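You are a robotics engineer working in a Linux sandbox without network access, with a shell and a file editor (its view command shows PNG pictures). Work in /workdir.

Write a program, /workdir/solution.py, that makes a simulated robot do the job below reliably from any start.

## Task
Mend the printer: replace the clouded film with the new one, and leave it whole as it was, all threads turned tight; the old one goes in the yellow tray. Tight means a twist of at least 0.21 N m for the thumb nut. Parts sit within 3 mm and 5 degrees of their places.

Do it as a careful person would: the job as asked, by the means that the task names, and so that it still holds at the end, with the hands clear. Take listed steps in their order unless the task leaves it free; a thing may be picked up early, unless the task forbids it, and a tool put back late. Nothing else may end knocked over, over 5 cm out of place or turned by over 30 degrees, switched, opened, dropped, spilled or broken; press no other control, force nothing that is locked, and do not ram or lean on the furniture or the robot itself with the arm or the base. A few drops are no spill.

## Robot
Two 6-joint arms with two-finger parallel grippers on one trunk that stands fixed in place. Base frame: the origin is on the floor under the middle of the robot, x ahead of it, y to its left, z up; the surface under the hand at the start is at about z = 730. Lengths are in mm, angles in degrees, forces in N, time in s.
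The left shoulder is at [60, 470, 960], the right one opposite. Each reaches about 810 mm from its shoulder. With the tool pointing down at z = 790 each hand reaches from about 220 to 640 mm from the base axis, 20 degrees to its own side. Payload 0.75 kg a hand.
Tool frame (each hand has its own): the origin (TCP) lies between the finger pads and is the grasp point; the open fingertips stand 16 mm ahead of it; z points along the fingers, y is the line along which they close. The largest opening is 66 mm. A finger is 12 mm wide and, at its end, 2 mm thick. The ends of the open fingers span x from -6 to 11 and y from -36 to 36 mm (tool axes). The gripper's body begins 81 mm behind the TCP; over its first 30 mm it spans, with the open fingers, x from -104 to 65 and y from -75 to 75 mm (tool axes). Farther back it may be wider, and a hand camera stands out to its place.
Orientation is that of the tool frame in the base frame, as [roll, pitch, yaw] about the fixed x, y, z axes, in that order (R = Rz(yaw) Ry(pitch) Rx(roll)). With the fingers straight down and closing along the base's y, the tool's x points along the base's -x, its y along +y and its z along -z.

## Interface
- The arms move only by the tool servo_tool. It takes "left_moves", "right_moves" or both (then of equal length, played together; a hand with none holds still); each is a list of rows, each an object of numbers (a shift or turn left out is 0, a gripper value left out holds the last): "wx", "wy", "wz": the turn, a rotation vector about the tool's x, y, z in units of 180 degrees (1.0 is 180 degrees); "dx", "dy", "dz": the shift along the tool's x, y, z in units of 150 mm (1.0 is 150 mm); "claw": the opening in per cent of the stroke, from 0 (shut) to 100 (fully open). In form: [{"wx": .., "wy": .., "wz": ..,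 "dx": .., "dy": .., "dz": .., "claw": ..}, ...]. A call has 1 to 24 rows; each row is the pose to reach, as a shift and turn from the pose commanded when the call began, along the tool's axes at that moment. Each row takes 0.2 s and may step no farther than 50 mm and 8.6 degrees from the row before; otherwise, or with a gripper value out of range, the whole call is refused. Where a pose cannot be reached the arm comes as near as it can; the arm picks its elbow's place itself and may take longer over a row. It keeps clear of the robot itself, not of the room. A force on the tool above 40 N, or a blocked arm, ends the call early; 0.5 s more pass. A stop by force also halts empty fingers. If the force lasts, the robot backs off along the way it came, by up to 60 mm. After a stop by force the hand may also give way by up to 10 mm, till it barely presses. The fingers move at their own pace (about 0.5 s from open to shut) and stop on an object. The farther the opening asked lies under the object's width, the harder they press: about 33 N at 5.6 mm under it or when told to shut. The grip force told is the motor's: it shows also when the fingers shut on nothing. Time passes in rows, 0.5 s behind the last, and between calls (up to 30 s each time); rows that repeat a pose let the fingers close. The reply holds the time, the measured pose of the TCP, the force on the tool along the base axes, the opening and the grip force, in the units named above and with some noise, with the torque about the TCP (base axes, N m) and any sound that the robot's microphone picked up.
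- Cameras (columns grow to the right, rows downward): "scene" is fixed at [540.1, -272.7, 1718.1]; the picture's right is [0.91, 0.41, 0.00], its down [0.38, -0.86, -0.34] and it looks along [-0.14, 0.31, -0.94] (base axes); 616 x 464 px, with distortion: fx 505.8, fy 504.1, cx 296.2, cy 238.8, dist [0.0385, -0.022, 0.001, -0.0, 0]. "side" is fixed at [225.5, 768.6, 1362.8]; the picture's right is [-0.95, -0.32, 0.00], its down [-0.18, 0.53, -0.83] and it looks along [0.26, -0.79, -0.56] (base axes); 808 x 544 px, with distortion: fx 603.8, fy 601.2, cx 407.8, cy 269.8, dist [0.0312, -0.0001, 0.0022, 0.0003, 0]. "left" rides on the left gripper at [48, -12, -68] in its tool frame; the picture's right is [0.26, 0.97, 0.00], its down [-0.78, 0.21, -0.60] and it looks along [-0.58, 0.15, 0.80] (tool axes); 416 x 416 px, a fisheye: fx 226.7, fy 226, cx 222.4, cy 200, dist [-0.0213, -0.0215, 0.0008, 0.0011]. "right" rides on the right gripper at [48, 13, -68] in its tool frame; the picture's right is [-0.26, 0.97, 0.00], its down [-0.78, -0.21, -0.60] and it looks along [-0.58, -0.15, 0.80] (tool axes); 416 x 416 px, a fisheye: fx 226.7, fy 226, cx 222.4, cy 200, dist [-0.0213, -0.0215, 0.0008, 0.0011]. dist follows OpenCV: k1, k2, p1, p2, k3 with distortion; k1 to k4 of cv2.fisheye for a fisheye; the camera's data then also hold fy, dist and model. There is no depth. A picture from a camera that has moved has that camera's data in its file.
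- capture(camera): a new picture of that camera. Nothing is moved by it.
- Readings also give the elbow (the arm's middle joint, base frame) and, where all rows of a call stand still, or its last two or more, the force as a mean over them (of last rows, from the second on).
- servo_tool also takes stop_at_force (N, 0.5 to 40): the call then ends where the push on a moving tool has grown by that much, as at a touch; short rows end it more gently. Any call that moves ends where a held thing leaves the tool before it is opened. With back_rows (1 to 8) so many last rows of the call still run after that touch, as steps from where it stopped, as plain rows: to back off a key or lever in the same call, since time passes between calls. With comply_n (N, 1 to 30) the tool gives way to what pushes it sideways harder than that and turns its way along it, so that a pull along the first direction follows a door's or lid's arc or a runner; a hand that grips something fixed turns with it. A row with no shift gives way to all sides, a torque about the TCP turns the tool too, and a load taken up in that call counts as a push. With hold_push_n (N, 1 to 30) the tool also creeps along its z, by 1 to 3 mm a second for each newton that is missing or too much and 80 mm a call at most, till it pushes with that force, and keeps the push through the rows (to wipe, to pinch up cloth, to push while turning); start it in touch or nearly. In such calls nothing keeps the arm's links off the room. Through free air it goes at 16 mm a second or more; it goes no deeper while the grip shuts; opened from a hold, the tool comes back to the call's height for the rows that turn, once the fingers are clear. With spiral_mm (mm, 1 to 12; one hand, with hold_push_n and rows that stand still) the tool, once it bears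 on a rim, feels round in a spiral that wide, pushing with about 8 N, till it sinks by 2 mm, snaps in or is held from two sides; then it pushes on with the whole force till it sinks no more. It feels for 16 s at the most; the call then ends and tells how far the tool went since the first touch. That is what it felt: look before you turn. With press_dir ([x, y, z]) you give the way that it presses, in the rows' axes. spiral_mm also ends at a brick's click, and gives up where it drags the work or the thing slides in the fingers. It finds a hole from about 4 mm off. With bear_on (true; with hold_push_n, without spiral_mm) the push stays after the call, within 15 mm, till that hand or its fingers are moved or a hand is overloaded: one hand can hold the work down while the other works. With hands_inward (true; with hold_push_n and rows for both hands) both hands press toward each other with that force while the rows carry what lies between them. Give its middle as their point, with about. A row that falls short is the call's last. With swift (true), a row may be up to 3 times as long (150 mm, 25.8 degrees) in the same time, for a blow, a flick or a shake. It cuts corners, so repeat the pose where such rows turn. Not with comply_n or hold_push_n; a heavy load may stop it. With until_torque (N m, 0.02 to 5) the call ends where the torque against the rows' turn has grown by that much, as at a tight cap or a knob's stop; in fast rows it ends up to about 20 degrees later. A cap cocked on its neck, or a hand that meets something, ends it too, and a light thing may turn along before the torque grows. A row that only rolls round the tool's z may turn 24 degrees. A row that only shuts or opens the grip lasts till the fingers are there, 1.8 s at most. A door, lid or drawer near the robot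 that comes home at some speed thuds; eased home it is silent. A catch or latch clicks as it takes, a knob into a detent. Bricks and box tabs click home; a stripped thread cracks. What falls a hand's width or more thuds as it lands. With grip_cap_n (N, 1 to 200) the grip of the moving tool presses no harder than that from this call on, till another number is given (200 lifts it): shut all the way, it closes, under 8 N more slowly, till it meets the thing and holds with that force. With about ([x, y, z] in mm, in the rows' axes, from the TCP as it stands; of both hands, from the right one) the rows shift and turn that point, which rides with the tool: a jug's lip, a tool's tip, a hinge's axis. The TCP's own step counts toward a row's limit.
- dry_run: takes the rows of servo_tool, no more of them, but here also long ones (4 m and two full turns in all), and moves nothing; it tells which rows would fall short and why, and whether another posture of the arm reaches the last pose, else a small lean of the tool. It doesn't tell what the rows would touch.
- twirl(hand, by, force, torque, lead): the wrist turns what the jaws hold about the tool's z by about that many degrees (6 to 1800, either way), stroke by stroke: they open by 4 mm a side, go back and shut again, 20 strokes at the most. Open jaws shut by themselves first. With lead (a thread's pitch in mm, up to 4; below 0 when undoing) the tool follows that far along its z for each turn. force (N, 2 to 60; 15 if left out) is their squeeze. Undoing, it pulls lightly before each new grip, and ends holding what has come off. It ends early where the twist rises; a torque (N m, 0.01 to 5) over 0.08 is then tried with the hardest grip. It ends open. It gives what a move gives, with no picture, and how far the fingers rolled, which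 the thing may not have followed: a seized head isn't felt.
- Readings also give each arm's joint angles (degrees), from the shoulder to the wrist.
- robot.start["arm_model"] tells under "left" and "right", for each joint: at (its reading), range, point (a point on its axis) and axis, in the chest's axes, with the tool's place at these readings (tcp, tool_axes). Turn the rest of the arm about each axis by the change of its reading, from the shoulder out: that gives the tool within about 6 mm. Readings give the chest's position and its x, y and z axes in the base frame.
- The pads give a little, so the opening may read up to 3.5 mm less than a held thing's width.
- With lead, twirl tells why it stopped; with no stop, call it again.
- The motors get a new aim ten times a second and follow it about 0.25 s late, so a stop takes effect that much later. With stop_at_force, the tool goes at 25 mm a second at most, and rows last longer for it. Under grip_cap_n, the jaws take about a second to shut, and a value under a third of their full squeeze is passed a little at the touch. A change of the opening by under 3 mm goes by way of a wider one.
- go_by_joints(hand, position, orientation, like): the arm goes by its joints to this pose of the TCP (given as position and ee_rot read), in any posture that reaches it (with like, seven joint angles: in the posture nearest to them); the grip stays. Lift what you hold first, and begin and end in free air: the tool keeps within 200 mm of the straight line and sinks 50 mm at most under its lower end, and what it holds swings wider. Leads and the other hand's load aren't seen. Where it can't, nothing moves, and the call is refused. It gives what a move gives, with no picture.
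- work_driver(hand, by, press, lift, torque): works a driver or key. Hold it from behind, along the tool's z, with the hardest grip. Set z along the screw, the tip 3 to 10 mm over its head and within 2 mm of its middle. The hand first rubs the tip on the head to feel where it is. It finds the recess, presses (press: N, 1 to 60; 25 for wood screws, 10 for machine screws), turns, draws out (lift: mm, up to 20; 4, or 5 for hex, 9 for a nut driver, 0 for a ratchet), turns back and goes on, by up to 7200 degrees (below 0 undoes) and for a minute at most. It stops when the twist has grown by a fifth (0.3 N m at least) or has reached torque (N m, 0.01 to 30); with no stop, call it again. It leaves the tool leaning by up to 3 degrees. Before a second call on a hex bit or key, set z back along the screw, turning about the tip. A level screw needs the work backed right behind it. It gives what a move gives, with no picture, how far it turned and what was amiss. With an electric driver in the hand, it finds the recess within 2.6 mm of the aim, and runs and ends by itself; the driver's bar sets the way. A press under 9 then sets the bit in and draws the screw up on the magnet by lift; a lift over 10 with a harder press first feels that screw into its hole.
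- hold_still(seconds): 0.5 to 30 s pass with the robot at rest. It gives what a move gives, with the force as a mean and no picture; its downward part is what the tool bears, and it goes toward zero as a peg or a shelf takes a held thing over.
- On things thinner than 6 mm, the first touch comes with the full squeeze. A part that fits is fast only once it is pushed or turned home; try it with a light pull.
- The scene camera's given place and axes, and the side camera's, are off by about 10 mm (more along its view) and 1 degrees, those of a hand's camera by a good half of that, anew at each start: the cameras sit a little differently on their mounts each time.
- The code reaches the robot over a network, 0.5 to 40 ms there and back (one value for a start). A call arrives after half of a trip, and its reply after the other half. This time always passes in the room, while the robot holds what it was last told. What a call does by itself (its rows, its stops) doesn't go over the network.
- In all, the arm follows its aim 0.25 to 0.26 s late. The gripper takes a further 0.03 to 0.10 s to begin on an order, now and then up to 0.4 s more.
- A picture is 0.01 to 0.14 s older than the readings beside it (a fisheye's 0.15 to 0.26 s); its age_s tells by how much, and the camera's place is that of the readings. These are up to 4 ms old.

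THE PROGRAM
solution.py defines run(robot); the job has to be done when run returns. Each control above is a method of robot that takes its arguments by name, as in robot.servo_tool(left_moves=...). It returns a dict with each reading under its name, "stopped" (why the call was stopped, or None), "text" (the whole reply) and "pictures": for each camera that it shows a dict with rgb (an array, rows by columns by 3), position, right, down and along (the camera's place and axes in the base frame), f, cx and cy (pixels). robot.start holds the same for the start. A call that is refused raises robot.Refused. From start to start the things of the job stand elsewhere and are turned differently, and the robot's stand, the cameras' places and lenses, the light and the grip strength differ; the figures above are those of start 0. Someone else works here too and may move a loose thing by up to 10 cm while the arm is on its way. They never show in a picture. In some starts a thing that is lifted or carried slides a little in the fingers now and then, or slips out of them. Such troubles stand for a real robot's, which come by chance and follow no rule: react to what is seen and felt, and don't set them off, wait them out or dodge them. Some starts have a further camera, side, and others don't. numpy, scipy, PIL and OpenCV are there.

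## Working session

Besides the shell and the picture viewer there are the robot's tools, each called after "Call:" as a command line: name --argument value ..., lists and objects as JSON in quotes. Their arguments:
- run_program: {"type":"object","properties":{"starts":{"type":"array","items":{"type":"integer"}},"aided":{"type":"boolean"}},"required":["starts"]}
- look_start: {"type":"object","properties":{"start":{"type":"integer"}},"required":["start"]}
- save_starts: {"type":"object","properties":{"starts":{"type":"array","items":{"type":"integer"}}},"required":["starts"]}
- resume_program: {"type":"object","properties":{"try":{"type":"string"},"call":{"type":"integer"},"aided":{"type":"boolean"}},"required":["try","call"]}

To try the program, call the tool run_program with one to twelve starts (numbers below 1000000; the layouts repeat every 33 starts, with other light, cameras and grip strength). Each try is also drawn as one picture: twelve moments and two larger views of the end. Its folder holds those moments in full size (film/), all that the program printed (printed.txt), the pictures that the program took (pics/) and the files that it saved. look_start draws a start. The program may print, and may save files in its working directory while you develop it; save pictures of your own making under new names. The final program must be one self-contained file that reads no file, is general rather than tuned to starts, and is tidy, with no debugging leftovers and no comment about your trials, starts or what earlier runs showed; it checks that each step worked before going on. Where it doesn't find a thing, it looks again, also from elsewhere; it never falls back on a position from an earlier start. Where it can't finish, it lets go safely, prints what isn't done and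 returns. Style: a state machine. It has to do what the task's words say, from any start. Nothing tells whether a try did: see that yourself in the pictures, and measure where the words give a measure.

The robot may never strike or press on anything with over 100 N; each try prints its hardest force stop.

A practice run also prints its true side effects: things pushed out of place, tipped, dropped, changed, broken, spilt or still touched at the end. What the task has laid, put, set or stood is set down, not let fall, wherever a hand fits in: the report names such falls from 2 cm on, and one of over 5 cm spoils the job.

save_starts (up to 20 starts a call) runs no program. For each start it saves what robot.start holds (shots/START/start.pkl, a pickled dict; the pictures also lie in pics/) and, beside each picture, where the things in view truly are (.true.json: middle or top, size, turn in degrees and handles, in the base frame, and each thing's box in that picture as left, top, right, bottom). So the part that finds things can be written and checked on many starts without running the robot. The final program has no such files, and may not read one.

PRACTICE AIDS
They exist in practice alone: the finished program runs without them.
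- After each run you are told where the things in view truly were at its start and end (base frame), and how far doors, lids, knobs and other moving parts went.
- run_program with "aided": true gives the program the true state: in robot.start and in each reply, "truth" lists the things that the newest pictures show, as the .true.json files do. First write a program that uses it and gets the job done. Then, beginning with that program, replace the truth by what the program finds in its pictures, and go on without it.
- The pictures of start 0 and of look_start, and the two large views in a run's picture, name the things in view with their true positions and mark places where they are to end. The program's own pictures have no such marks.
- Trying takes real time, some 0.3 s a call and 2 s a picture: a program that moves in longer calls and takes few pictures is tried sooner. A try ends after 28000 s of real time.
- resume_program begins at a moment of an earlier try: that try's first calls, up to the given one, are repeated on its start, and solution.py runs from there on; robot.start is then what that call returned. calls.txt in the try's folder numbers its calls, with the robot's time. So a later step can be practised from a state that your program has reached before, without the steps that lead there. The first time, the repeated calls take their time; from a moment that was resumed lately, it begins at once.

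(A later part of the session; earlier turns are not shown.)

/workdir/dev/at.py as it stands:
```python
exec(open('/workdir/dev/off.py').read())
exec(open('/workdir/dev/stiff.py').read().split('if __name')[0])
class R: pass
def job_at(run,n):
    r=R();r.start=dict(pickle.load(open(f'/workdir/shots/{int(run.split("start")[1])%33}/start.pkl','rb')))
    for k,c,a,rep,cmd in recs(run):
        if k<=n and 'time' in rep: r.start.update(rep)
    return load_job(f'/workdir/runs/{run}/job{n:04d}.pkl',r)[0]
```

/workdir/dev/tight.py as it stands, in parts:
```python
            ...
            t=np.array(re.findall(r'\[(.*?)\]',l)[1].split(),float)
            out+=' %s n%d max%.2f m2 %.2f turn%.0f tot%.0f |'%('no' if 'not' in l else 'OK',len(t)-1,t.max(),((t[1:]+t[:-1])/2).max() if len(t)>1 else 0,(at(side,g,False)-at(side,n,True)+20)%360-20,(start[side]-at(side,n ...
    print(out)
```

Call:
run_program --starts '[184,185,186,187,188,189,190,191,193,194,195,197]' --aided true

```text
start 184: the program ran to its end; ended at 656 s after 435 calls; force stops 0; side effects: none; picture: runs/023_start184/film.png
truly, at the start (base frame, mm): new film middle [332.0, -214.0, 740.0], turned 11.0 degrees; vat frame middle [383.0, -25.0, 809.0], turned -90.0 degrees; thumb nut middle [383.0, 61.0, 832.0], turned -90.0 degrees; thumb nut middle [383.0, -111.0, 832.0], turned -90.0 degrees; clouded film middle [373.0, -25.0, 800.0], turned -90.0 degrees; yellow tray top [355.0, 225.0, 734.0], turned -90.0 degrees; small printer middle [405.0, -25.0, 837.0], turned -90.0 degrees; yellow tray middle [355.0, 225.0, 742.0], turned -90.0 degrees; vat film leaflet middle [680.0, 272.0, 863.0], turned -91.0 degrees
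truly, at the end (base frame, mm): new film middle [374.0, -25.0, 800.0], turned -90.0 degrees; vat frame middle [384.0, -24.0, 809.0], turned -90.0 degrees; thumb nut middle [383.0, 61.0, 832.0], turned -118.0 degrees; thumb nut middle [383.0, -111.0, 832.0], turned -13.0 degrees; clouded film middle [358.0, 229.0, 744.0], turned 0.0 degrees; yellow tray top [355.0, 225.0, 734.0], turned -90.0 degrees; magnet tin middle [405.0, 510.0, 738.0], turned -98.0 degrees; deckhouse middle [410.0, -598.0, 747.0], turned -95.0 degrees; printed van middle [285.0, 515.0, 739.0], turned 10.0 degrees; towing bollard middle [495.0, -555.0, 743.0], turned -98.0 degrees; brown parts box right back ear middle [417.0, 616.0, 731.0], turned to 0.0 degrees (shut 90.0, open 0.0); brown parts box right side middle [333.0, 616.0, 731.0], turned to 0.0 degrees (shut 90.0, open 0.0); ballast block middle [330.0, -625.0, 739.0], turned -82.0 degrees; towing winch middle [500.0, -635.0, 744.0], turned -80.0 degrees; brown parts box right lid wing middle [499.0, 627.0, 731.0], turned to 0.0 degrees (shut 90.0, open 0.0); brown parts box right front ear middle [247.0, 616.0, 731.0], turned to -0.0 degrees (shut 90.0, open 0.0)
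truly, parts that move: brown parts box right back ear turns from 90 (shut) to 0 (open) degrees: 0 at the start, 0 to 0 on the way, 0 at the end; brown parts box right side turns from 90 (shut) to 0 (open) degrees: 0 at the start, 0 to 0 on the way, 0 at the end; brown parts box right lid wing turns from 90 (shut) to 0 (open) degrees: 0 at the start, 0 to 0 on the way, 0 at the end; brown parts box right front ear turns from 90 (shut) to 0 (open) degrees: -0 at the start, -0 to -0 on the way, -0 at the end; brown parts box back wall turns from 90 (shut) to 0 (open) degrees: -0 at the start, -0 to -0 on the way, -0 at the end; brown parts box lid turns from 90 (shut) to 0 (open) degrees: -0 at the start, -0 to -0 on the way, -0 at the end
The new film is in, both thumb nuts are tight, and the clouded film lies in the tray.

start 185: the program ran to its end; ended at 646 s after 429 calls; force stops 0; side effects: none; picture: runs/023_start185/film.png
truly, at the start (base frame, mm): new film middle [474.0, -210.0, 740.0], turned -9.0 degrees; vat frame middle [433.0, -25.0, 809.0], turned -90.0 degrees; thumb nut middle [433.0, 61.0, 832.0], turned -90.0 degrees; thumb nut middle [433.0, -111.0, 832.0], turned -90.0 degrees; clouded film middle [423.0, -25.0, 800.0], turned -90.0 degrees; yellow tray top [405.0, 225.0, 734.0], turned -90.0 degrees; yellow tray middle [405.0, 225.0, 742.0], turned -90.0 degrees; small printer middle [455.0, -25.0, 837.0], turned -90.0 degrees; vat film leaflet middle [703.0, 113.0, 863.0], turned -100.0 degrees
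truly, at the end (base frame, mm): new film middle [422.0, -24.0, 800.0], turned -90.0 degrees; vat frame middle [433.0, -24.0, 809.0], turned -90.0 degrees; thumb nut middle [432.0, 61.0, 832.0], turned -30.0 degrees; thumb nut middle [433.0, -111.0, 832.0], turned 75.0 degrees; clouded film middle [412.0, 226.0, 744.0], turned 0.0 degrees; yellow tray top [405.0, 225.0, 734.0], turned -90.0 degrees; magnet tin middle [455.0, 510.0, 738.0], turned -98.0 degrees; printed van middle [335.0, 515.0, 739.0], turned 10.0 degrees; deckhouse middle [460.0, -598.0, 747.0], turned -95.0 degrees; ballast block middle [380.0, -625.0, 739.0], turned -82.0 degrees; brown parts box right side middle [383.0, 616.0, 731.0], turned to 0.0 degrees (shut 90.0, open 0.0); brown parts box right back ear middle [467.0, 616.0, 731.0], turned to 0.0 degrees (shut 90.0, open 0.0); towing bollard middle [545.0, -555.0, 743.0], turned -98.0 degrees; brown parts box right front ear middle [296.0, 616.0, 731.0], turned to -0.0 degrees (shut 90.0, open 0.0); towing winch middle [550.0, -635.0, 744.0], turned -80.0 degrees; brown parts box right lid wing middle [549.0, 627.0, 731.0], turned to 0.0 degrees (shut 90.0, open 0.0)
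truly, parts that move: brown parts box right side turns from 90 (shut) to 0 (open) degrees: 0 at the start, 0 to 0 on the way, 0 at the end; brown parts box right back ear turns from 90 (shut) to 0 (open) degrees: 0 at the start, 0 to 0 on the way, 0 at the end; brown parts box right front ear turns from 90 (shut) to 0 (open) degrees: -0 at the start, -0 to -0 on the way, -0 at the end; brown parts box right lid wing turns from 90 (shut) to 0 (open) degrees: 0 at the start, 0 to 0 on the way, 0 at the end; brown parts box back wall turns from 90 (shut) to 0 (open) degrees: -0 at the start, -0 to -0 on the way, -0 at the end; brown parts box front wall turns from 90 (shut) to 0 (open) degrees: -0 at the start, -0 to -0 on the way, -0 at the end
The new film is in, both thumb nuts are tight, and the clouded film lies in the tray.

start 186: the program ran to its end; ended at 643 s after 435 calls; force stops 0; side effects: none; picture: runs/023_start186/film.png
truly, at the start (base frame, mm): new film middle [513.0, -184.0, 740.0], turned -31.0 degrees; vat frame middle [433.0, 25.0, 809.0], turned -90.0 degrees; thumb nut middle [433.0, 111.0, 832.0], turned -90.0 degrees; thumb nut middle [433.0, -61.0, 832.0], turned -90.0 degrees; clouded film middle [423.0, 25.0, 800.0], turned -90.0 degrees; yellow tray top [405.0, 275.0, 734.0], turned -90.0 degrees; small printer middle [455.0, 25.0, 837.0], turned -90.0 degrees; yellow tray middle [405.0, 275.0, 742.0], turned -90.0 degrees
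truly, at the end (base frame, mm): new film middle [423.0, 26.0, 800.0], turned -90.0 degrees; vat frame middle [433.0, 26.0, 809.0], turned -90.0 degrees; thumb nut middle [433.0, 111.0, 832.0], turned -145.0 degrees; thumb nut middle [433.0, -61.0, 832.0], turned 79.0 degrees; clouded film middle [413.0, 275.0, 744.0], turned 0.0 degrees; yellow tray top [405.0, 275.0, 734.0], turned -90.0 degrees; deckhouse middle [460.0, -548.0, 747.0], turned -95.0 degrees; printed van middle [335.0, 565.0, 739.0], turned 10.0 degrees; magnet tin middle [455.0, 560.0, 738.0], turned -98.0 degrees; ballast block middle [380.0, -575.0, 739.0], turned -82.0 degrees; towing bollard middle [545.0, -505.0, 743.0], turned -98.0 degrees; brown parts box right side middle [383.0, 666.0, 731.0], turned to 0.0 degrees (shut 90.0, open 0.0); towing winch middle [550.0, -585.0, 744.0], turned -80.0 degrees; brown parts box right back ear middle [467.0, 666.0, 731.0], turned to 0.0 degrees (shut 90.0, open 0.0); brown parts box right front ear middle [297.0, 666.0, 731.0], turned to -0.0 degrees (shut 90.0, open 0.0); yellow tray middle [405.0, 275.0, 742.0], turned -90.0 degrees
truly, parts that move: brown parts box right side turns from 90 (shut) to 0 (open) degrees: 0 at the start, 0 to 0 on the way, 0 at the end; brown parts box right back ear turns from 90 (shut) to 0 (open) degrees: 0 at the start, 0 to 0 on the way, 0 at the end; brown parts box right front ear turns from 90 (shut) to 0 (open) degrees: -0 at the start, -0 to -0 on the way, -0 at the end; brown parts box right lid wing turns from 90 (shut) to 0 (open) degrees: 0 at the start, 0 to 0 on the way, 0 at the end; brown parts box back wall turns from 90 (shut) to 0 (open) degrees: -0 at the start, -0 to -0 on the way, -0 at the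 end
The new film is in, both thumb nuts are tight, and the clouded film lies in the tray.

start 187: the program ran to its end; ended at 687 s after 477 calls; force stops 0; side effects: none; picture: runs/023_start187/film.png
truly, at the start (base frame, mm): new film middle [434.0, -384.0, 740.0], turned 104.0 degrees; vat frame middle [383.0, -75.0, 809.0], turned -90.0 degrees; thumb nut middle [383.0, 11.0, 832.0], turned -90.0 degrees; thumb nut middle [383.0, -161.0, 832.0], turned -90.0 degrees; clouded film middle [373.0, -75.0, 800.0], turned -90.0 degrees; yellow tray top [355.0, 175.0, 734.0], turned -90.0 degrees; small printer middle [405.0, -75.0, 837.0], turned -90.0 degrees; yellow tray middle [355.0, 175.0, 742.0], turned -90.0 degrees; vat film leaflet middle [694.0, 91.0, 863.0], turned -95.0 degrees; sealed resin bottle middle [740.0, -300.0, 822.0], turned -98.0 degrees
truly, at the end (base frame, mm): new film middle [374.0, -74.0, 800.0], turned -90.0 degrees; vat frame middle [384.0, -74.0, 809.0], turned -90.0 degrees; thumb nut middle [383.0, 11.0, 832.0], turned 31.0 degrees; thumb nut middle [383.0, -161.0, 832.0], turned 44.0 degrees; clouded film middle [356.0, 171.0, 744.0], turned 180.0 degrees; yellow tray top [355.0, 175.0, 734.0], turned -90.0 degrees; magnet tin middle [405.0, 460.0, 738.0], turned -98.0 degrees; brown parts box right back ear middle [417.0, 566.0, 731.0], turned to 0.0 degrees (shut 90.0, open 0.0); brown parts box right side middle [333.0, 566.0, 731.0], turned to 0.0 degrees (shut 90.0, open 0.0); printed van middle [285.0, 465.0, 739.0], turned 10.0 degrees; deckhouse middle [410.0, -648.0, 747.0], turned -95.0 degrees; towing bollard middle [495.0, -605.0, 743.0], turned -98.0 degrees; brown parts box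 right lid wing middle [499.0, 577.0, 731.0], turned to 0.0 degrees (shut 90.0, open 0.0); brown parts box right front ear middle [247.0, 566.0, 731.0], turned to -0.0 degrees (shut 90.0, open 0.0); brown parts box back wall middle [418.0, 670.0, 731.0], turned to -0.0 degrees (shut 90.0, open 0.0); brown parts box middle [333.0, 670.0, 731.0], turned -90.0 degrees
truly, parts that move: brown parts box right back ear turns from 90 (shut) to 0 (open) degrees: 0 at the start, 0 to 0 on the way, 0 at the end; brown parts box right side turns from 90 (shut) to 0 (open) degrees: 0 at the start, 0 to 0 on the way, 0 at the end; brown parts box right lid wing turns from 90 (shut) to 0 (open) degrees: 0 at the start, 0 to 0 on the way, 0 at the end; brown parts box right front ear turns from 90 (shut) to 0 (open) degrees: -0 at the start, -0 to -0 on the way, -0 at the end; brown parts box back wall turns from 90 (shut) to 0 (open) degrees: -0 at the start, -0 to -0 on the way, -0 at the end; brown parts box lid turns from 90 (shut) to 0 (open) degrees: -0 at the start, -0 to -0 on the way, -0 at the end
The new film is in, both thumb nuts are tight, and the clouded film lies in the tray.

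start 188: the program ran to its end; ended at 648 s after 431 calls; force stops 0; side effects: none; picture: runs/023_start188/film.png
truly, at the start (base frame, mm): new film middle [472.0, -256.0, 740.0], turned -130.0 degrees; vat frame middle [383.0, -25.0, 809.0], turned -90.0 degrees; thumb nut middle [383.0, 61.0, 832.0], turned -90.0 degrees; thumb nut middle [383.0, -111.0, 832.0], turned -90.0 degrees; clouded film middle [373.0, -25.0, 800.0], turned -90.0 degrees; yellow tray top [355.0, 225.0, 734.0], turned -90.0 degrees; yellow tray middle [355.0, 225.0, 742.0], turned -90.0 degrees; small printer middle [405.0, -25.0, 837.0], turned -90.0 degrees; vat film leaflet middle [648.0, 248.0, 863.0], turned -83.0 degrees
truly, at the end (base frame, mm): new film middle [373.0, -24.0, 800.0], turned -90.0 degrees; vat frame middle [382.0, -26.0, 809.0], turned -90.0 degrees; thumb nut middle [383.0, 61.0, 832.0], turned 1.0 degrees; thumb nut middle [383.0, -111.0, 832.0], turned 19.0 degrees; clouded film middle [362.0, 226.0, 744.0], turned 0.0 degrees; yellow tray top [355.0, 225.0, 734.0], turned -90.0 degrees; magnet tin middle [405.0, 510.0, 738.0], turned -98.0 degrees; deckhouse middle [410.0, -598.0, 747.0], turned -95.0 degrees; printed van middle [285.0, 515.0, 739.0], turned 10.0 degrees; towing bollard middle [495.0, -555.0, 743.0], turned -98.0 degrees; brown parts box right back ear middle [417.0, 616.0, 731.0], turned to 0.0 degrees (shut 90.0, open 0.0); brown parts box right side middle [333.0, 616.0, 731.0], turned to 0.0 degrees (shut 90.0, open 0.0); ballast block middle [330.0, -625.0, 739.0], turned -82.0 degrees; brown parts box right lid wing middle [499.0, 627.0, 731.0], turned to 0.0 degrees (shut 90.0, open 0.0); towing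 winch middle [500.0, -635.0, 744.0], turned -80.0 degrees; brown parts box right front ear middle [247.0, 616.0, 731.0], turned to -0.0 degrees (shut 90.0, open 0.0)
truly, parts that move: brown parts box right back ear turns from 90 (shut) to 0 (open) degrees: 0 at the start, 0 to 0 on the way, 0 at the end; brown parts box right side turns from 90 (shut) to 0 (open) degrees: 0 at the start, 0 to 0 on the way, 0 at the end; brown parts box right lid wing turns from 90 (shut) to 0 (open) degrees: 0 at the start, 0 to 0 on the way, 0 at the end; brown parts box right front ear turns from 90 (shut) to 0 (open) degrees: -0 at the start, -0 to -0 on the way, -0 at the end; brown parts box back wall turns from 90 (shut) to 0 (open) degrees: -0 at the start, -0 to -0 on the way, -0 at the end; brown parts box lid turns from 90 (shut) to 0 (open) degrees: -0 at the start, -0 to -0 on the way, -0 at the end
The new film is in, both thumb nuts are tight, and the clouded film lies in the tray.

start 189: the program ran to its end; ended at 874 s after 604 calls; force stops 0; side effects: none; picture: runs/023_start189/film.png
truly, at the start (base frame, mm): new film middle [555.0, -188.0, 740.0], turned -65.0 degrees; vat frame middle [483.0, 75.0, 809.0], turned -90.0 degrees; thumb nut middle [483.0, 161.0, 832.0], turned -90.0 degrees; thumb nut middle [483.0, -11.0, 832.0], turned -90.0 degrees; clouded film middle [473.0, 75.0, 800.0], turned -90.0 degrees; yellow tray top [455.0, 325.0, 734.0], turned -90.0 degrees; small printer middle [505.0, 75.0, 837.0], turned -90.0 degrees; yellow tray middle [455.0, 325.0, 742.0], turned -90.0 degrees
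truly, at the end (base frame, mm): new film middle [472.0, 75.0, 800.0], turned -90.0 degrees; vat frame middle [482.0, 74.0, 809.0], turned -90.0 degrees; thumb nut middle [483.0, 160.0, 832.0], turned -108.0 degrees; thumb nut middle [482.0, -12.0, 832.0], turned -37.0 degrees; clouded film middle [460.0, 328.0, 744.0], turned 0.0 degrees; yellow tray top [455.0, 325.0, 734.0], turned -90.0 degrees; ballast block middle [430.0, -525.0, 739.0], turned -82.0 degrees; deckhouse middle [510.0, -498.0, 747.0], turned -95.0 degrees; printed van middle [385.0, 615.0, 739.0], turned 10.0 degrees; magnet tin middle [505.0, 610.0, 738.0], turned -98.0 degrees; yellow tray middle [455.0, 325.0, 742.0], turned -90.0 degrees; towing winch middle [600.0, -535.0, 744.0], turned -80.0 degrees; towing bollard middle [595.0, -455.0, 743.0], turned -98.0 degrees; brown parts box right side middle [433.0, 716.0, 731.0], turned to 0.0 degrees (shut 90.0, open 0.0); brown parts box right back ear middle [517.0, 716.0, 731.0], turned to 0.0 degrees (shut 90.0, open 0.0)
truly, parts that move: brown parts box right side turns from 90 (shut) to 0 (open) degrees: 0 at the start, 0 to 0 on the way, 0 at the end; brown parts box right front ear turns from 90 (shut) to 0 (open) degrees: -0 at the start, -0 to -0 on the way, -0 at the end; brown parts box right back ear turns from 90 (shut) to 0 (open) degrees: 0 at the start, 0 to 0 on the way, 0 at the end
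The new film is in, both thumb nuts are tight, and the clouded film lies in the tray.

start 190: the program ran to its end; ended at 656 s after 434 calls; force stops 0; side effects: none; picture: runs/023_start190/film.png
truly, at the start (base frame, mm): new film middle [376.0, -249.0, 740.0], turned -165.0 degrees; vat frame middle [383.0, 25.0, 809.0], turned -90.0 degrees; thumb nut middle [383.0, 111.0, 832.0], turned -90.0 degrees; thumb nut middle [383.0, -61.0, 832.0], turned -90.0 degrees; clouded film middle [373.0, 25.0, 800.0], turned -90.0 degrees; yellow tray top [355.0, 275.0, 734.0], turned -90.0 degrees; small printer middle [405.0, 25.0, 837.0], turned -90.0 degrees; yellow tray middle [355.0, 275.0, 742.0], turned -90.0 degrees; vat film leaflet middle [640.0, 211.0, 863.0], turned -90.0 degrees
truly, at the end (base frame, mm): new film middle [372.0, 25.0, 800.0], turned -90.0 degrees; vat frame middle [381.0, 23.0, 809.0], turned -89.0 degrees; thumb nut middle [381.0, 110.0, 832.0], turned 4.0 degrees; thumb nut middle [383.0, -62.0, 832.0], turned 51.0 degrees; clouded film middle [360.0, 277.0, 744.0], turned 0.0 degrees; yellow tray top [355.0, 275.0, 734.0], turned -90.0 degrees; deckhouse middle [410.0, -548.0, 747.0], turned -95.0 degrees; magnet tin middle [405.0, 560.0, 738.0], turned -98.0 degrees; towing bollard middle [495.0, -505.0, 743.0], turned -98.0 degrees; towing winch middle [500.0, -585.0, 744.0], turned -80.0 degrees; printed van middle [285.0, 565.0, 739.0], turned 10.0 degrees; brown parts box right back ear middle [417.0, 666.0, 731.0], turned to 0.0 degrees (shut 90.0, open 0.0); brown parts box right side middle [333.0, 666.0, 731.0], turned to 0.0 degrees (shut 90.0, open 0.0); brown parts box right lid wing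 middle [499.0, 677.0, 731.0], turned to 0.0 degrees (shut 90.0, open 0.0); brown parts box right front ear middle [246.0, 666.0, 731.0], turned to -0.0 degrees (shut 90.0, open 0.0); yellow tray middle [355.0, 275.0, 742.0], turned -90.0 degrees
truly, parts that move: brown parts box right back ear turns from 90 (shut) to 0 (open) degrees: 0 at the start, 0 to 0 on the way, 0 at the end; brown parts box right side turns from 90 (shut) to 0 (open) degrees: 0 at the start, 0 to 0 on the way, 0 at the end; brown parts box right lid wing turns from 90 (shut) to 0 (open) degrees: 0 at the start, 0 to 0 on the way, 0 at the end; brown parts box right front ear turns from 90 (shut) to 0 (open) degrees: -0 at the start, -0 to -0 on the way, -0 at the end; brown parts box back wall turns from 90 (shut) to 0 (open) degrees: -0 at the start, -0 to -0 on the way, -0 at the end
The new film is in, both thumb nuts are tight, and the clouded film lies in the tray.

start 191: the program ran to its end; ended at 826 s after 539 calls; force stops 2, the hardest at 40 N; side effects: none; picture: runs/023_start191/film.png
truly, at the start (base frame, mm): new film middle [509.0, -315.0, 740.0], turned 146.0 degrees; vat frame middle [433.0, -75.0, 809.0], turned -90.0 degrees; thumb nut middle [433.0, 11.0, 832.0], turned -90.0 degrees; thumb nut middle [433.0, -161.0, 832.0], turned -90.0 degrees; clouded film middle [423.0, -75.0, 800.0], turned -90.0 degrees; yellow tray top [405.0, 175.0, 734.0], turned -90.0 degrees; yellow tray middle [405.0, 175.0, 742.0], turned -90.0 degrees; small printer middle [455.0, -75.0, 837.0], turned -90.0 degrees; vat film leaflet middle [722.0, 105.0, 863.0], turned -79.0 degrees
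truly, at the end (base frame, mm): new film middle [422.0, -75.0, 800.0], turned -90.0 degrees; vat frame middle [432.0, -75.0, 809.0], turned -90.0 degrees; thumb nut middle [432.0, 12.0, 832.0], turned 38.0 degrees; thumb nut middle [433.0, -160.0, 832.0], turned -141.0 degrees; clouded film middle [408.0, 172.0, 744.0], turned -180.0 degrees; yellow tray top [405.0, 175.0, 734.0], turned -90.0 degrees; magnet tin middle [455.0, 460.0, 738.0], turned -98.0 degrees; printed van middle [335.0, 465.0, 739.0], turned 10.0 degrees; brown parts box right side middle [383.0, 566.0, 731.0], turned to 0.0 degrees (shut 90.0, open 0.0); brown parts box right back ear middle [467.0, 566.0, 731.0], turned to 0.0 degrees (shut 90.0, open 0.0); deckhouse middle [460.0, -648.0, 747.0], turned -95.0 degrees; brown parts box right front ear middle [297.0, 566.0, 731.0], turned to -0.0 degrees (shut 90.0, open 0.0); towing bollard middle [545.0, -605.0, 743.0], turned -98.0 degrees; brown parts box right lid wing middle [549.0, 577.0, 731.0], turned to 0.0 degrees (shut 90.0, open 0.0); brown parts box middle [383.0, 670.0, 731.0], turned -90.0 degrees; brown parts box back wall middle [468.0, 670.0, 731.0], turned to -0.0 degrees (shut 90.0, open 0.0)
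truly, parts that move: brown parts box right side turns from 90 (shut) to 0 (open) degrees: 0 at the start, 0 to 0 on the way, 0 at the end; brown parts box right back ear turns from 90 (shut) to 0 (open) degrees: 0 at the start, 0 to 0 on the way, 0 at the end; brown parts box right front ear turns from 90 (shut) to 0 (open) degrees: -0 at the start, -0 to -0 on the way, -0 at the end; brown parts box right lid wing turns from 90 (shut) to 0 (open) degrees: 0 at the start, 0 to 0 on the way, 0 at the end; brown parts box back wall turns from 90 (shut) to 0 (open) degrees: -0 at the start, -0 to -0 on the way, -0 at the end; brown parts box front wall turns from 90 (shut) to 0 (open) degrees: -0 at the start, -0 to -0 on the way, -0 at the end
mount: stopped in row 1 (left hand): the force on the tool passed its limit at 40 N (the readings are from after the stop); the commanded pose is now the measured one
screw_on: stopped in row 4 (left hand): the force on the tool passed its limit at 40 N (the readings are from after the stop); the commanded pose is now the measured one
The new film is in, both thumb nuts are tight, and the clouded film lies in the tray.

start 193: the program ran to its end; ended at 656 s after 427 calls; force stops 0; side effects: none; picture: runs/023_start193/film.png
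truly, at the start (base frame, mm): new film middle [450.0, -334.0, 740.0], turned 170.0 degrees; vat frame middle [383.0, -75.0, 809.0], turned -90.0 degrees; thumb nut middle [383.0, 11.0, 832.0], turned -90.0 degrees; thumb nut middle [383.0, -161.0, 832.0], turned -90.0 degrees; clouded film middle [373.0, -75.0, 800.0], turned -90.0 degrees; yellow tray top [355.0, 175.0, 734.0], turned -90.0 degrees; small printer middle [405.0, -75.0, 837.0], turned -90.0 degrees; yellow tray middle [355.0, 175.0, 742.0], turned -90.0 degrees
truly, at the end (base frame, mm): new film middle [373.0, -75.0, 800.0], turned -90.0 degrees; vat frame middle [384.0, -75.0, 809.0], turned -90.0 degrees; thumb nut middle [383.0, 11.0, 832.0], turned 0.0 degrees; thumb nut middle [383.0, -161.0, 832.0], turned 10.0 degrees; clouded film middle [361.0, 170.0, 744.0], turned -180.0 degrees; yellow tray top [355.0, 175.0, 734.0], turned -90.0 degrees; magnet tin middle [405.0, 460.0, 738.0], turned -98.0 degrees; printed van middle [285.0, 465.0, 739.0], turned 10.0 degrees; deckhouse middle [410.0, -648.0, 747.0], turned -95.0 degrees; brown parts box right lid wing middle [499.0, 577.0, 731.0], turned to 0.0 degrees (shut 90.0, open 0.0); towing bollard middle [495.0, -605.0, 743.0], turned -98.0 degrees; towing winch middle [500.0, -685.0, 744.0], turned -80.0 degrees; brown parts box lid flap middle [571.0, 670.0, 731.0], turned to 0.0 degrees (shut 90.0, open 0.0); parts box leaflet middle [719.0, 670.0, 863.0], turned -90.0 degrees
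truly, parts that move: brown parts box right back ear turns from 90 (shut) to 0 (open) degrees: 0 at the start, 0 to 0 on the way, 0 at the end; brown parts box right side turns from 90 (shut) to 0 (open) degrees: 0 at the start, 0 to 0 on the way, 0 at the end; brown parts box right lid wing turns from 90 (shut) to 0 (open) degrees: 0 at the start, 0 to 0 on the way, 0 at the end; brown parts box right front ear turns from 90 (shut) to 0 (open) degrees: -0 at the start, -0 to -0 on the way, -0 at the end; brown parts box back wall turns from 90 (shut) to 0 (open) degrees: -0 at the start, -0 to -0 on the way, -0 at the end; brown parts box lid turns from 90 (shut) to 0 (open) degrees: -0 at the start, -0 to -0 on the way, -0 at the end; brown parts box lid flap turns from 90 (shut) to 0 (open) degrees: 0 at the start, 0 to 0 on the way, 0 at the end; brown parts box left back ear turns from 90 (shut) to 0 (open) degrees: 0 at the start, 0 to 0 on the way, 0 at the end
The new film is in, both thumb nuts are tight, and the clouded film lies in the tray.

start 194: the program ran to its end; ended at 886 s after 604 calls; force stops 0; side effects: none; picture: runs/023_start194/film.png
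truly, at the start (base frame, mm): new film middle [371.0, -154.0, 740.0], turned -82.0 degrees; vat frame middle [433.0, 75.0, 809.0], turned -90.0 degrees; thumb nut middle [433.0, 161.0, 832.0], turned -90.0 degrees; thumb nut middle [433.0, -11.0, 832.0], turned -90.0 degrees; clouded film middle [423.0, 75.0, 800.0], turned -90.0 degrees; yellow tray top [405.0, 325.0, 734.0], turned -90.0 degrees; small printer middle [455.0, 75.0, 837.0], turned -90.0 degrees; yellow tray middle [405.0, 325.0, 742.0], turned -90.0 degrees; vat film leaflet middle [679.0, 219.0, 863.0], turned -92.0 degrees
truly, at the end (base frame, mm): new film middle [422.0, 74.0, 800.0], turned -91.0 degrees; vat frame middle [432.0, 73.0, 809.0], turned -91.0 degrees; thumb nut middle [433.0, 160.0, 832.0], turned 14.0 degrees; thumb nut middle [431.0, -12.0, 832.0], turned -11.0 degrees; clouded film middle [410.0, 327.0, 744.0], turned 0.0 degrees; yellow tray top [405.0, 325.0, 734.0], turned -90.0 degrees; deckhouse middle [460.0, -498.0, 747.0], turned -95.0 degrees; ballast block middle [380.0, -525.0, 739.0], turned -82.0 degrees; magnet tin middle [455.0, 610.0, 738.0], turned -98.0 degrees; printed van middle [335.0, 615.0, 739.0], turned 10.0 degrees; towing winch middle [550.0, -535.0, 744.0], turned -80.0 degrees; towing bollard middle [545.0, -455.0, 743.0], turned -98.0 degrees; yellow tray middle [405.0, 325.0, 742.0], turned -90.0 degrees; brown parts box right side middle [383.0, 716.0, 731.0], turned to 0.0 degrees (shut 90.0, open 0.0); brown parts box right back ear middle [467.0, 716.0, 731.0], turned to 0.0 degrees (shut 90.0, open 0.0); brown parts box right lid wing middle [549.0, 727.0, 731.0], turned to 0.0 degrees (shut 90.0, open 0.0)
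truly, parts that move: brown parts box right side turns from 90 (shut) to 0 (open) degrees: 0 at the start, 0 to 0 on the way, 0 at the end; brown parts box right back ear turns from 90 (shut) to 0 (open) degrees: 0 at the start, 0 to 0 on the way, 0 at the end; brown parts box right front ear turns from 90 (shut) to 0 (open) degrees: -0 at the start, -0 to -0 on the way, -0 at the end; brown parts box right lid wing turns from 90 (shut) to 0 (open) degrees: 0 at the start, 0 to 0 on the way, 0 at the end
The new film is in, both thumb nuts are tight, and the clouded film lies in the tray.

start 195: the program ran to its end; ended at 704 s after 470 calls; force stops 0; side effects: none; picture: runs/023_start195/film.png
truly, at the start (base frame, mm): new film middle [388.0, -182.0, 740.0], turned 156.0 degrees; vat frame middle [383.0, 75.0, 809.0], turned -90.0 degrees; thumb nut middle [383.0, 161.0, 832.0], turned -90.0 degrees; thumb nut middle [383.0, -11.0, 832.0], turned -90.0 degrees; clouded film middle [373.0, 75.0, 800.0], turned -90.0 degrees; yellow tray top [355.0, 325.0, 734.0], turned -90.0 degrees; small printer middle [405.0, 75.0, 837.0], turned -90.0 degrees; yellow tray middle [355.0, 325.0, 742.0], turned -90.0 degrees; vat film leaflet middle [697.0, 272.0, 863.0], turned -88.0 degrees
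truly, at the end (base frame, mm): new film middle [372.0, 76.0, 800.0], turned -90.0 degrees; vat frame middle [382.0, 76.0, 809.0], turned -91.0 degrees; thumb nut middle [382.0, 161.0, 832.0], turned 9.0 degrees; thumb nut middle [381.0, -11.0, 832.0], turned -7.0 degrees; clouded film middle [359.0, 328.0, 744.0], turned 0.0 degrees; yellow tray top [355.0, 325.0, 734.0], turned -90.0 degrees; deckhouse middle [410.0, -498.0, 747.0], turned -95.0 degrees; ballast block middle [330.0, -525.0, 739.0], turned -82.0 degrees; towing winch middle [500.0, -535.0, 744.0], turned -80.0 degrees; towing bollard middle [495.0, -455.0, 743.0], turned -98.0 degrees; magnet tin middle [405.0, 610.0, 738.0], turned -98.0 degrees; printed van middle [285.0, 615.0, 739.0], turned 10.0 degrees; yellow tray middle [355.0, 325.0, 742.0], turned -90.0 degrees; brown parts box right back ear middle [417.0, 716.0, 731.0], turned to 0.0 degrees (shut 90.0, open 0.0); brown parts box right side middle [333.0, 716.0, 731.0], turned to 0.0 degrees (shut 90.0, open 0.0); brown parts box right lid wing middle [499.0, 727.0, 731.0], turned to 0.0 degrees (shut 90.0, open 0.0)
truly, parts that move: brown parts box right back ear turns from 90 (shut) to 0 (open) degrees: 0 at the start, 0 to 0 on the way, 0 at the end; brown parts box right side turns from 90 (shut) to 0 (open) degrees: 0 at the start, 0 to 0 on the way, 0 at the end; brown parts box right lid wing turns from 90 (shut) to 0 (open) degrees: 0 at the start, 0 to 0 on the way, 0 at the end; brown parts box right front ear turns from 90 (shut) to 0 (open) degrees: -0 at the start, -0 to -0 on the way, -0 at the end
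The new film is in, both thumb nuts are tight, and the clouded film lies in the tray.

start 197: the program ran to its end; ended at 837 s after 565 calls; force stops 0; side effects: none; picture: runs/023_start197/film.png
truly, at the start (base frame, mm): new film middle [382.0, -390.0, 740.0], turned -163.0 degrees; vat frame middle [433.0, -75.0, 809.0], turned -90.0 degrees; thumb nut middle [433.0, 11.0, 832.0], turned -90.0 degrees; thumb nut middle [433.0, -161.0, 832.0], turned -90.0 degrees; clouded film middle [423.0, -75.0, 800.0], turned -90.0 degrees; yellow tray top [405.0, 175.0, 734.0], turned -90.0 degrees; yellow tray middle [405.0, 175.0, 742.0], turned -90.0 degrees; small printer middle [455.0, -75.0, 837.0], turned -90.0 degrees; vat film leaflet middle [696.0, 90.0, 863.0], turned -93.0 degrees; printed van middle [335.0, 465.0, 739.0], turned 10.0 degrees; sealed resin bottle middle [790.0, -300.0, 822.0], turned -98.0 degrees; towing bollard middle [545.0, -605.0, 743.0], turned -98.0 degrees
truly, at the end (base frame, mm): new film middle [423.0, -73.0, 800.0], turned -89.0 degrees; vat frame middle [434.0, -72.0, 809.0], turned -89.0 degrees; thumb nut middle [431.0, 13.0, 832.0], turned -24.0 degrees; thumb nut middle [435.0, -159.0, 832.0], turned 69.0 degrees; clouded film middle [409.0, 172.0, 744.0], turned -180.0 degrees; yellow tray top [405.0, 175.0, 734.0], turned -90.0 degrees; magnet tin middle [455.0, 460.0, 738.0], turned -98.0 degrees; printed van middle [335.0, 465.0, 739.0], turned 10.0 degrees; brown parts box right side middle [383.0, 566.0, 731.0], turned to 0.0 degrees (shut 90.0, open 0.0); brown parts box right back ear middle [467.0, 566.0, 731.0], turned to 0.0 degrees (shut 90.0, open 0.0); deckhouse middle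 [460.0, -648.0, 747.0], turned -95.0 degrees; brown parts box right front ear middle [296.0, 566.0, 731.0], turned to -0.0 degrees (shut 90.0, open 0.0); towing bollard middle [545.0, -605.0, 743.0], turned -98.0 degrees; ballast block middle [380.0, -675.0, 739.0], turned -82.0 degrees; brown parts box right lid wing middle [549.0, 577.0, 731.0], turned to 0.0 degrees (shut 90.0, open 0.0); brown parts box middle [383.0, 670.0, 731.0], turned -90.0 degrees
truly, parts that move: brown parts box right side turns from 90 (shut) to 0 (open) degrees: 0 at the start, 0 to 0 on the way, 0 at the end; brown parts box right back ear turns from 90 (shut) to 0 (open) degrees: 0 at the start, 0 to 0 on the way, 0 at the end; brown parts box right front ear turns from 90 (shut) to 0 (open) degrees: -0 at the start, -0 to -0 on the way, -0 at the end; brown parts box right lid wing turns from 90 (shut) to 0 (open) degrees: 0 at the start, 0 to 0 on the way, 0 at the end; brown parts box back wall turns from 90 (shut) to 0 (open) degrees: -0 at the start, -0 to -0 on the way, -0 at the end; brown parts box front wall turns from 90 (shut) to 0 (open) degrees: -0 at the start, -0 to -0 on the way, -0 at the end
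The new film is in, both thumb nuts are tight, and the clouded film lies in the tray.
```

```bash
cd /workdir; sed -i "s/        if 'STATE tighten' in l: out+=.*/        if 'STATE tighten' in l: side=l.split('tighten ')[1][0]; out+=f'\\\\n   {side}:'/; s/out+=' %s n%d max/out+=' L'+lean+' %s n%d max/" dev/tight.py; python3 dev/tight.py 023; cat dev/around.sh; dev/around.sh 023_start191 8 6 | cut -c1-220
```

```text
023_start184
   l: L0 OK n9 max0.52 m2 0.46 turn44 tot32 |
   r: L0 OK n10 max0.48 m2 0.46 turn46 tot30 |
   l: L0 OK n2 max0.64 m2 0.61 turn4 tot36 |
023_start185
   l: L0 OK n10 max0.56 m2 0.49 turn46 tot32 |
   r: L0 OK n9 max0.49 m2 0.47 turn42 tot29 |
   l: L0 OK n2 max0.70 m2 0.66 turn4 tot36 |
023_start186
   l: L0 OK n10 max0.50 m2 0.47 turn46 tot32 |
   r: L0 OK n9 max0.50 m2 0.48 turn43 tot29 |
   l: L0 OK n2 max0.63 m2 0.59 turn4 tot36 |
023_start187
   l: L0 OK n9 max0.50 m2 0.48 turn42 tot30 |
   r: L0 OK n9 max0.53 m2 0.53 turn41 tot30 |
   l: L0 OK n2 max0.62 m2 0.59 turn5 tot35 |
023_start188
   l: L0 OK n10 max0.52 m2 0.48 turn47 tot33 |
   r: L0 OK n9 max0.49 m2 0.47 turn42 tot30 |
   l: L0 OK n2 max0.61 m2 0.57 turn4 tot37 |
023_start189
   l: L0 OK n10 max0.55 m2 0.52 turn46 tot32 |
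   r: L30 OK n8 max0.62 m2 0.56 turn39 tot37 |
   l: L0 OK n2 max0.65 m2 0.60 turn3 tot35 |
023_start190
   l: L0 OK n11 max0.50 m2 0.49 turn50 tot35 |
   r: L0 OK n10 max0.54 m2 0.51 turn46 tot32 |
   l: L0 OK n2 max0.59 m2 0.55 turn2 tot37 |
023_start191
   l: L10 OK n9 max0.49 m2 0.47 turn44 tot33 |
   r: L0 OK n9 max0.52 m2 0.49 turn41 tot31 |
   l: L10 OK n2 max0.65 m2 0.62 turn4 tot37 |
023_start193
   l: L0 OK n9 max0.52 m2 0.48 turn42 tot30 |
   r: L0 OK n11 max0.52 m2 0.48 turn48 tot33 |
   l: L0 OK n2 max0.65 m2 0.61 turn5 tot35 |
023_start194
   l: L0 OK n9 max0.50 m2 0.46 turn44 tot34 |
   r: L10 OK n9 max0.50 m2 0.48 turn42 tot31 |
   l: L0 OK n2 max0.65 m2 0.62 turn3 tot37 |
023_start195
   l: L0 OK n10 max0.50 m2 0.49 turn46 tot34 |
   r: L0 OK n11 max0.53 m2 0.51 turn53 tot41 |
   l: L0 OK n2 max0.66 m2 0.63 turn4 tot38 |
023_start197
   l: L20 OK n9 max0.47 m2 0.47 turn42 tot37 |
   r: L0 OK n11 max0.51 m2 0.48 turn52 tot31 |
   l: L10 OK n2 max0.70 m2 0.65 turn2 tot39 |
#!/bin/bash
# around.sh RUN [before] [after]: log lines around troubles
grep -B${2:-12} -A${3:-2} TROUBLE /workdir/runs/$1/log.txt | cut -c1-190
[367 581s]   grip 26.3 33.2
[369 583s]   look left q 0.92 122 [-0.58  0.49  0.84  0.17  0.28  0.17]
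[369 583s]   measure left thumb nut q 1.00 56 [-1.32  0.3   0.49  1.02 -0.21  0.22] err [-6.9  0.8 -1.3] -0 tilt 0
[369 583s] STATE mount left thumb nut cpu 70
[369 583s]   route left 868 0 14 [27. 18.]
[371 587s]   look left q 0.92 212 [ 0.02  1.31 -1.68  0.68  0.05  0.17]
[371 587s]   measure left thumb nut q 1.00 52 [-0.07 -0.04 -0.05  0.07  0.1   0.15] err [-6.6 -0.9 -0.2] 0 tilt 0
[375 591s]   reply servo_tool ['stopped in row 1 (left hand): the force on the tool passed its limit at 40 N (the readings are from after the stop); the commanded pose is now the measured on
[375 591s] TROUBLE stopped in row 1 (left hand): the force on the tool passed its limit at 40 N (the readings are from after the stop); the commanded pose is now the measured one
[375 591s] STATE recover left thumb nut cpu 71
[379 593s]   look left q 0.94 235 [ 0.22  0.51 -0.57  0.5   0.14 -0.02]
[379 593s]   measure left thumb nut q 1.00 54 [-0.01 -0.04 -0.02 -0.05  0.09  0.08] err [-6.1 -1.2 -0.4] 1 tilt 1
[380 593s]   strokes left (10, np.float64(-136.04446335366174), np.float64(31.955536646338267))
[380 593s]   plan left thumb nut left yaw -135 lean 11 Printer [ 0. 86. 32.] 164
[380 593s] STATE mount left thumb nut cpu 71
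--
[399 608s]   offsets [ 0.04  0.27 -3.1 ] lean [-0.64  0.03]
[399 608s] STATE screw_on left thumb nut cpu 73
[399 608s]   strokes left (10, np.float64(-136.2070460722206), np.float64(31.7929539277794))
[400 612s]    turned -165 to 1995 z 38.4 [-25.9, 28.1, 1.5] [-0.43, -0.66, 0.16] 26.3 [0.38 0.05 1.13] -136.5
[401 612s]   look left q 0.85 237 [-0.93 -0.2  -0.01 -0.13  0.34 -0.44]
[401 612s]   measure left thumb nut q 1.00 57 [-0.26 -0.24  0.74 -2.35  1.68 -0.35] err [-5.1  0.  -0.5] 0 tilt 0
[401 612s]   started [0.94 1.96 6.13]
[402 614s]   reply servo_tool ['stopped in row 4 (left hand): the force on the tool passed its limit at 40 N (the readings are from after the stop); the commanded pose is now the measured on
[402 614s] TROUBLE stopped in row 4 (left hand): the force on the tool passed its limit at 40 N (the readings are from after the stop); the commanded pose is now the measured one
[402 614s] STATE recover left thumb nut cpu 74
[407 619s] STATE decide left thumb nut cpu 74
[408 619s] STATE screw_on left thumb nut cpu 74
[408 619s]   strokes left (10, np.float64(-136.13092060381746), np.float64(31.869079396182535))
[408 619s]   route left 788 0 12 [25. 12.]
[410 623s]   look left q 0.97 194 [ 0.59  0.63 -0.46  0.31  0.49  0.1 ]
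```

```bash
cd /workdir && export OMP_NUM_THREADS=1 OPENBLAS_NUM_THREADS=1; cat dev/forces.py; python3 dev/forces.py 023; python3 dev/forces.py 022; grep -h strokes runs/023_start{189,191,194,197}/log.txt | sed 's/np.float64//g' | awk '{print $4,$5, int(substr($6,2)), int(substr($7,2))}' | uniq -c
```

```text
exec(open('/workdir/dev/at.py').read())
import glob
for run in sorted(sum([glob.glob(f'/workdir/runs/{p}_*') for p in sys.argv[1:]],[])):
    run=run.split('/')[-1];rows={'left':[],'right':[]}
    for n,c,ar,r,cmd in recs(run):
        if c=='servo_tool':
            h='left' if 'left_moves' in ar else 'right'
            rows[h].append((r[h+'_joint angles'][3],norm(np.array(r[h+'_contact_force'])),r[h+'_grip_force']))
    s=run+' L%d'%(int(run.split('start')[1])%33)
    for h in rows:
        a=np.array(rows[h]);s+=f' | {h} grip {a[:,2].max():.0f} '
        for lo,hi in ((0,35),(35,38),(38,42),(42,47),(47,55),(55,70)):
            m=(a[:,0]>=lo)&(a[:,0]<hi);s+=' %2s'%('%.0f'%a[m,1].max() if m.any() else '-')+'(%d)'%m.sum()
    print(s)
023_start184 L19 | left grip 34   -(0)  -(0)  -(0)  -(0) 30(10) 24(58) | right grip 34   -(0)  -(0)  -(0)  -(0)  -(0) 28(29)
023_start185 L20 | left grip 34   -(0)  -(0)  -(0)  -(0) 24(9) 30(91) | right grip 34   -(0)  -(0)  -(0)  -(0)  -(0) 31(47)
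023_start186 L21 | left grip 34   -(0)  -(0)  -(0)  -(0)  -(0) 26(54) | right grip 34   -(0)  -(0)  -(0) 38(17) 29(44) 30(79)
023_start187 L22 | left grip 34   -(0)  -(0)  -(0) 36(40) 34(80) 25(12) | right grip 34   -(0)  -(0)  -(0)  -(0)  -(0) 23(1)
023_start188 L23 | left grip 34   -(0)  -(0)  -(0)  -(0) 25(10) 22(41) | right grip 34   -(0)  -(0)  -(0)  -(0) 31(23) 28(12)
023_start189 L24 | left grip 34   -(0)  -(0)  -(0)  -(0)  -(0) 26(127) | right grip 34   -(0)  -(0) 37(37) 36(106) 32(32) 26(70)
023_start190 L25 | left grip 34   -(0)  -(0)  -(0)  -(0)  -(0) 24(2) | right grip 34   -(0)  -(0)  -(0)  -(0) 31(37) 32(22)
023_start191 L26 | left grip 34  38(13) 38(40) 34(9) 39(86) 37(25) 34(12) | right grip 34   -(0)  -(0)  -(0) 21(1)  -(0) 24(24)
023_start193 L28 | left grip 34   -(0)  -(0)  -(0) 27(7) 30(98) 23(1) | right grip 34   -(0)  -(0)  -(0)  -(0)  -(0)  7(1)
023_start194 L29 | left grip 34   -(0)  -(0)  -(0)  -(0) 24(1) 30(1) | right grip 34  10(1) 31(14) 35(34) 34(121) 36(29) 27(19)
023_start195 L30 | left grip 34   -(0)  -(0) 32(15) 36(91)  -(0) 24(17) | right grip 34   -(0)  -(0)  -(0)  6(1) 24(6) 25(28)
023_start197 L32 | left grip 34  34(4) 35(27) 34(20) 31(1) 33(148) 29(14) | right grip 34   -(0)  -(0)  -(0)  -(0)  -(0)  -(0)
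022_start135 L3 | left grip 34   -(0)  -(0)  -(0)  -(0) 28(15) 24(86) | right grip 34   -(0)  -(0)  -(0)  -(0)  -(0) 24(23)
022_start136 L4 | left grip 34   -(0)  -(0)  -(0)  -(0)  -(0) 26(23) | right grip 34   -(0)  -(0)  7(1)  -(0) 32(63) 28(219)
022_start137 L5 | left grip 34   -(0)  -(0)  -(0)  -(0)  -(0) 21(2) | right grip 34  31(2) 30(5) 33(9) 26(11)  -(0) 22(109)
022_start139 L7 | left grip 34   -(0)  -(0)  -(0)  -(0) 29(1) 28(48) | right grip 34  37(12) 37(31) 35(32) 34(156) 34(67) 31(31)
022_start141 L9 | left grip 34   -(0)  -(0)  -(0) 26(2) 33(94) 18(1) | right grip 34   -(0)  -(0)  -(0)  -(0)  -(0)  -(0)
022_start142 L10 | left grip 34   -(0) 39(2) 36(86) 34(39) 28(5) 27(124) | right grip 34   -(0)  -(0)  -(0)  -(0)  -(0) 28(135)
022_start143 L11 | left grip 34   -(0)  -(0)  -(0)  -(0)  -(0) 28(12) | right grip 34   -(0)  -(0)  -(0) 27(7) 20(17) 31(168)
022_start144 L12 | left grip 34   -(0)  -(0)  -(0)  -(0) 32(64) 27(22) | right grip 34   -(0)  -(0)  -(0)  -(0)  -(0) 28(160)
022_start145 L13 | left grip 34   -(0)  -(0) 26(1) 36(11) 30(2) 28(1) | right grip 34   -(0)  -(0) 28(2) 33(92) 27(1) 21(6)
022_start146 L14 | left grip 34   -(0)  -(0)  -(0)  -(0) 32(86) 23(2) | right grip 34   -(0)  -(0)  -(0)  -(0)  -(0) 27(51)
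022_start147 L15 | left grip 34   -(0)  -(0)  -(0)  -(0) 27(10) 26(45) | right grip 34   -(0)  -(0)  -(0)  -(0)  -(0) 29(32)
022_start149 L17 | left grip 34   -(0)  -(0)  -(0)  -(0)  -(0) 18(5) | right grip 34   -(0)  -(0)  -(0)  -(0) 24(21) 22(163)
      1 left (0, -210 125
      1 right (30, -13 106
      2 right (30, -12 107
      3 left (0, -209 126
      1 right (30, -12 107
      1 left (0, -209 126
      1 left (10, -135 32
      3 right (0, -128 207
      5 left (10, -136 31
      1 right (0, -128 207
      1 left (10, -136 31
      1 left (0, -208 127
      3 right (20, -27 128
      3 left (0, -207 128
      1 right (10, -26 129
      1 left (0, -207 128
      1 left (20, -134 33
      3 right (0, -122 207
      3 left (20, -135 32
      1 right (0, -122 207
      1 left (10, -135 32
```

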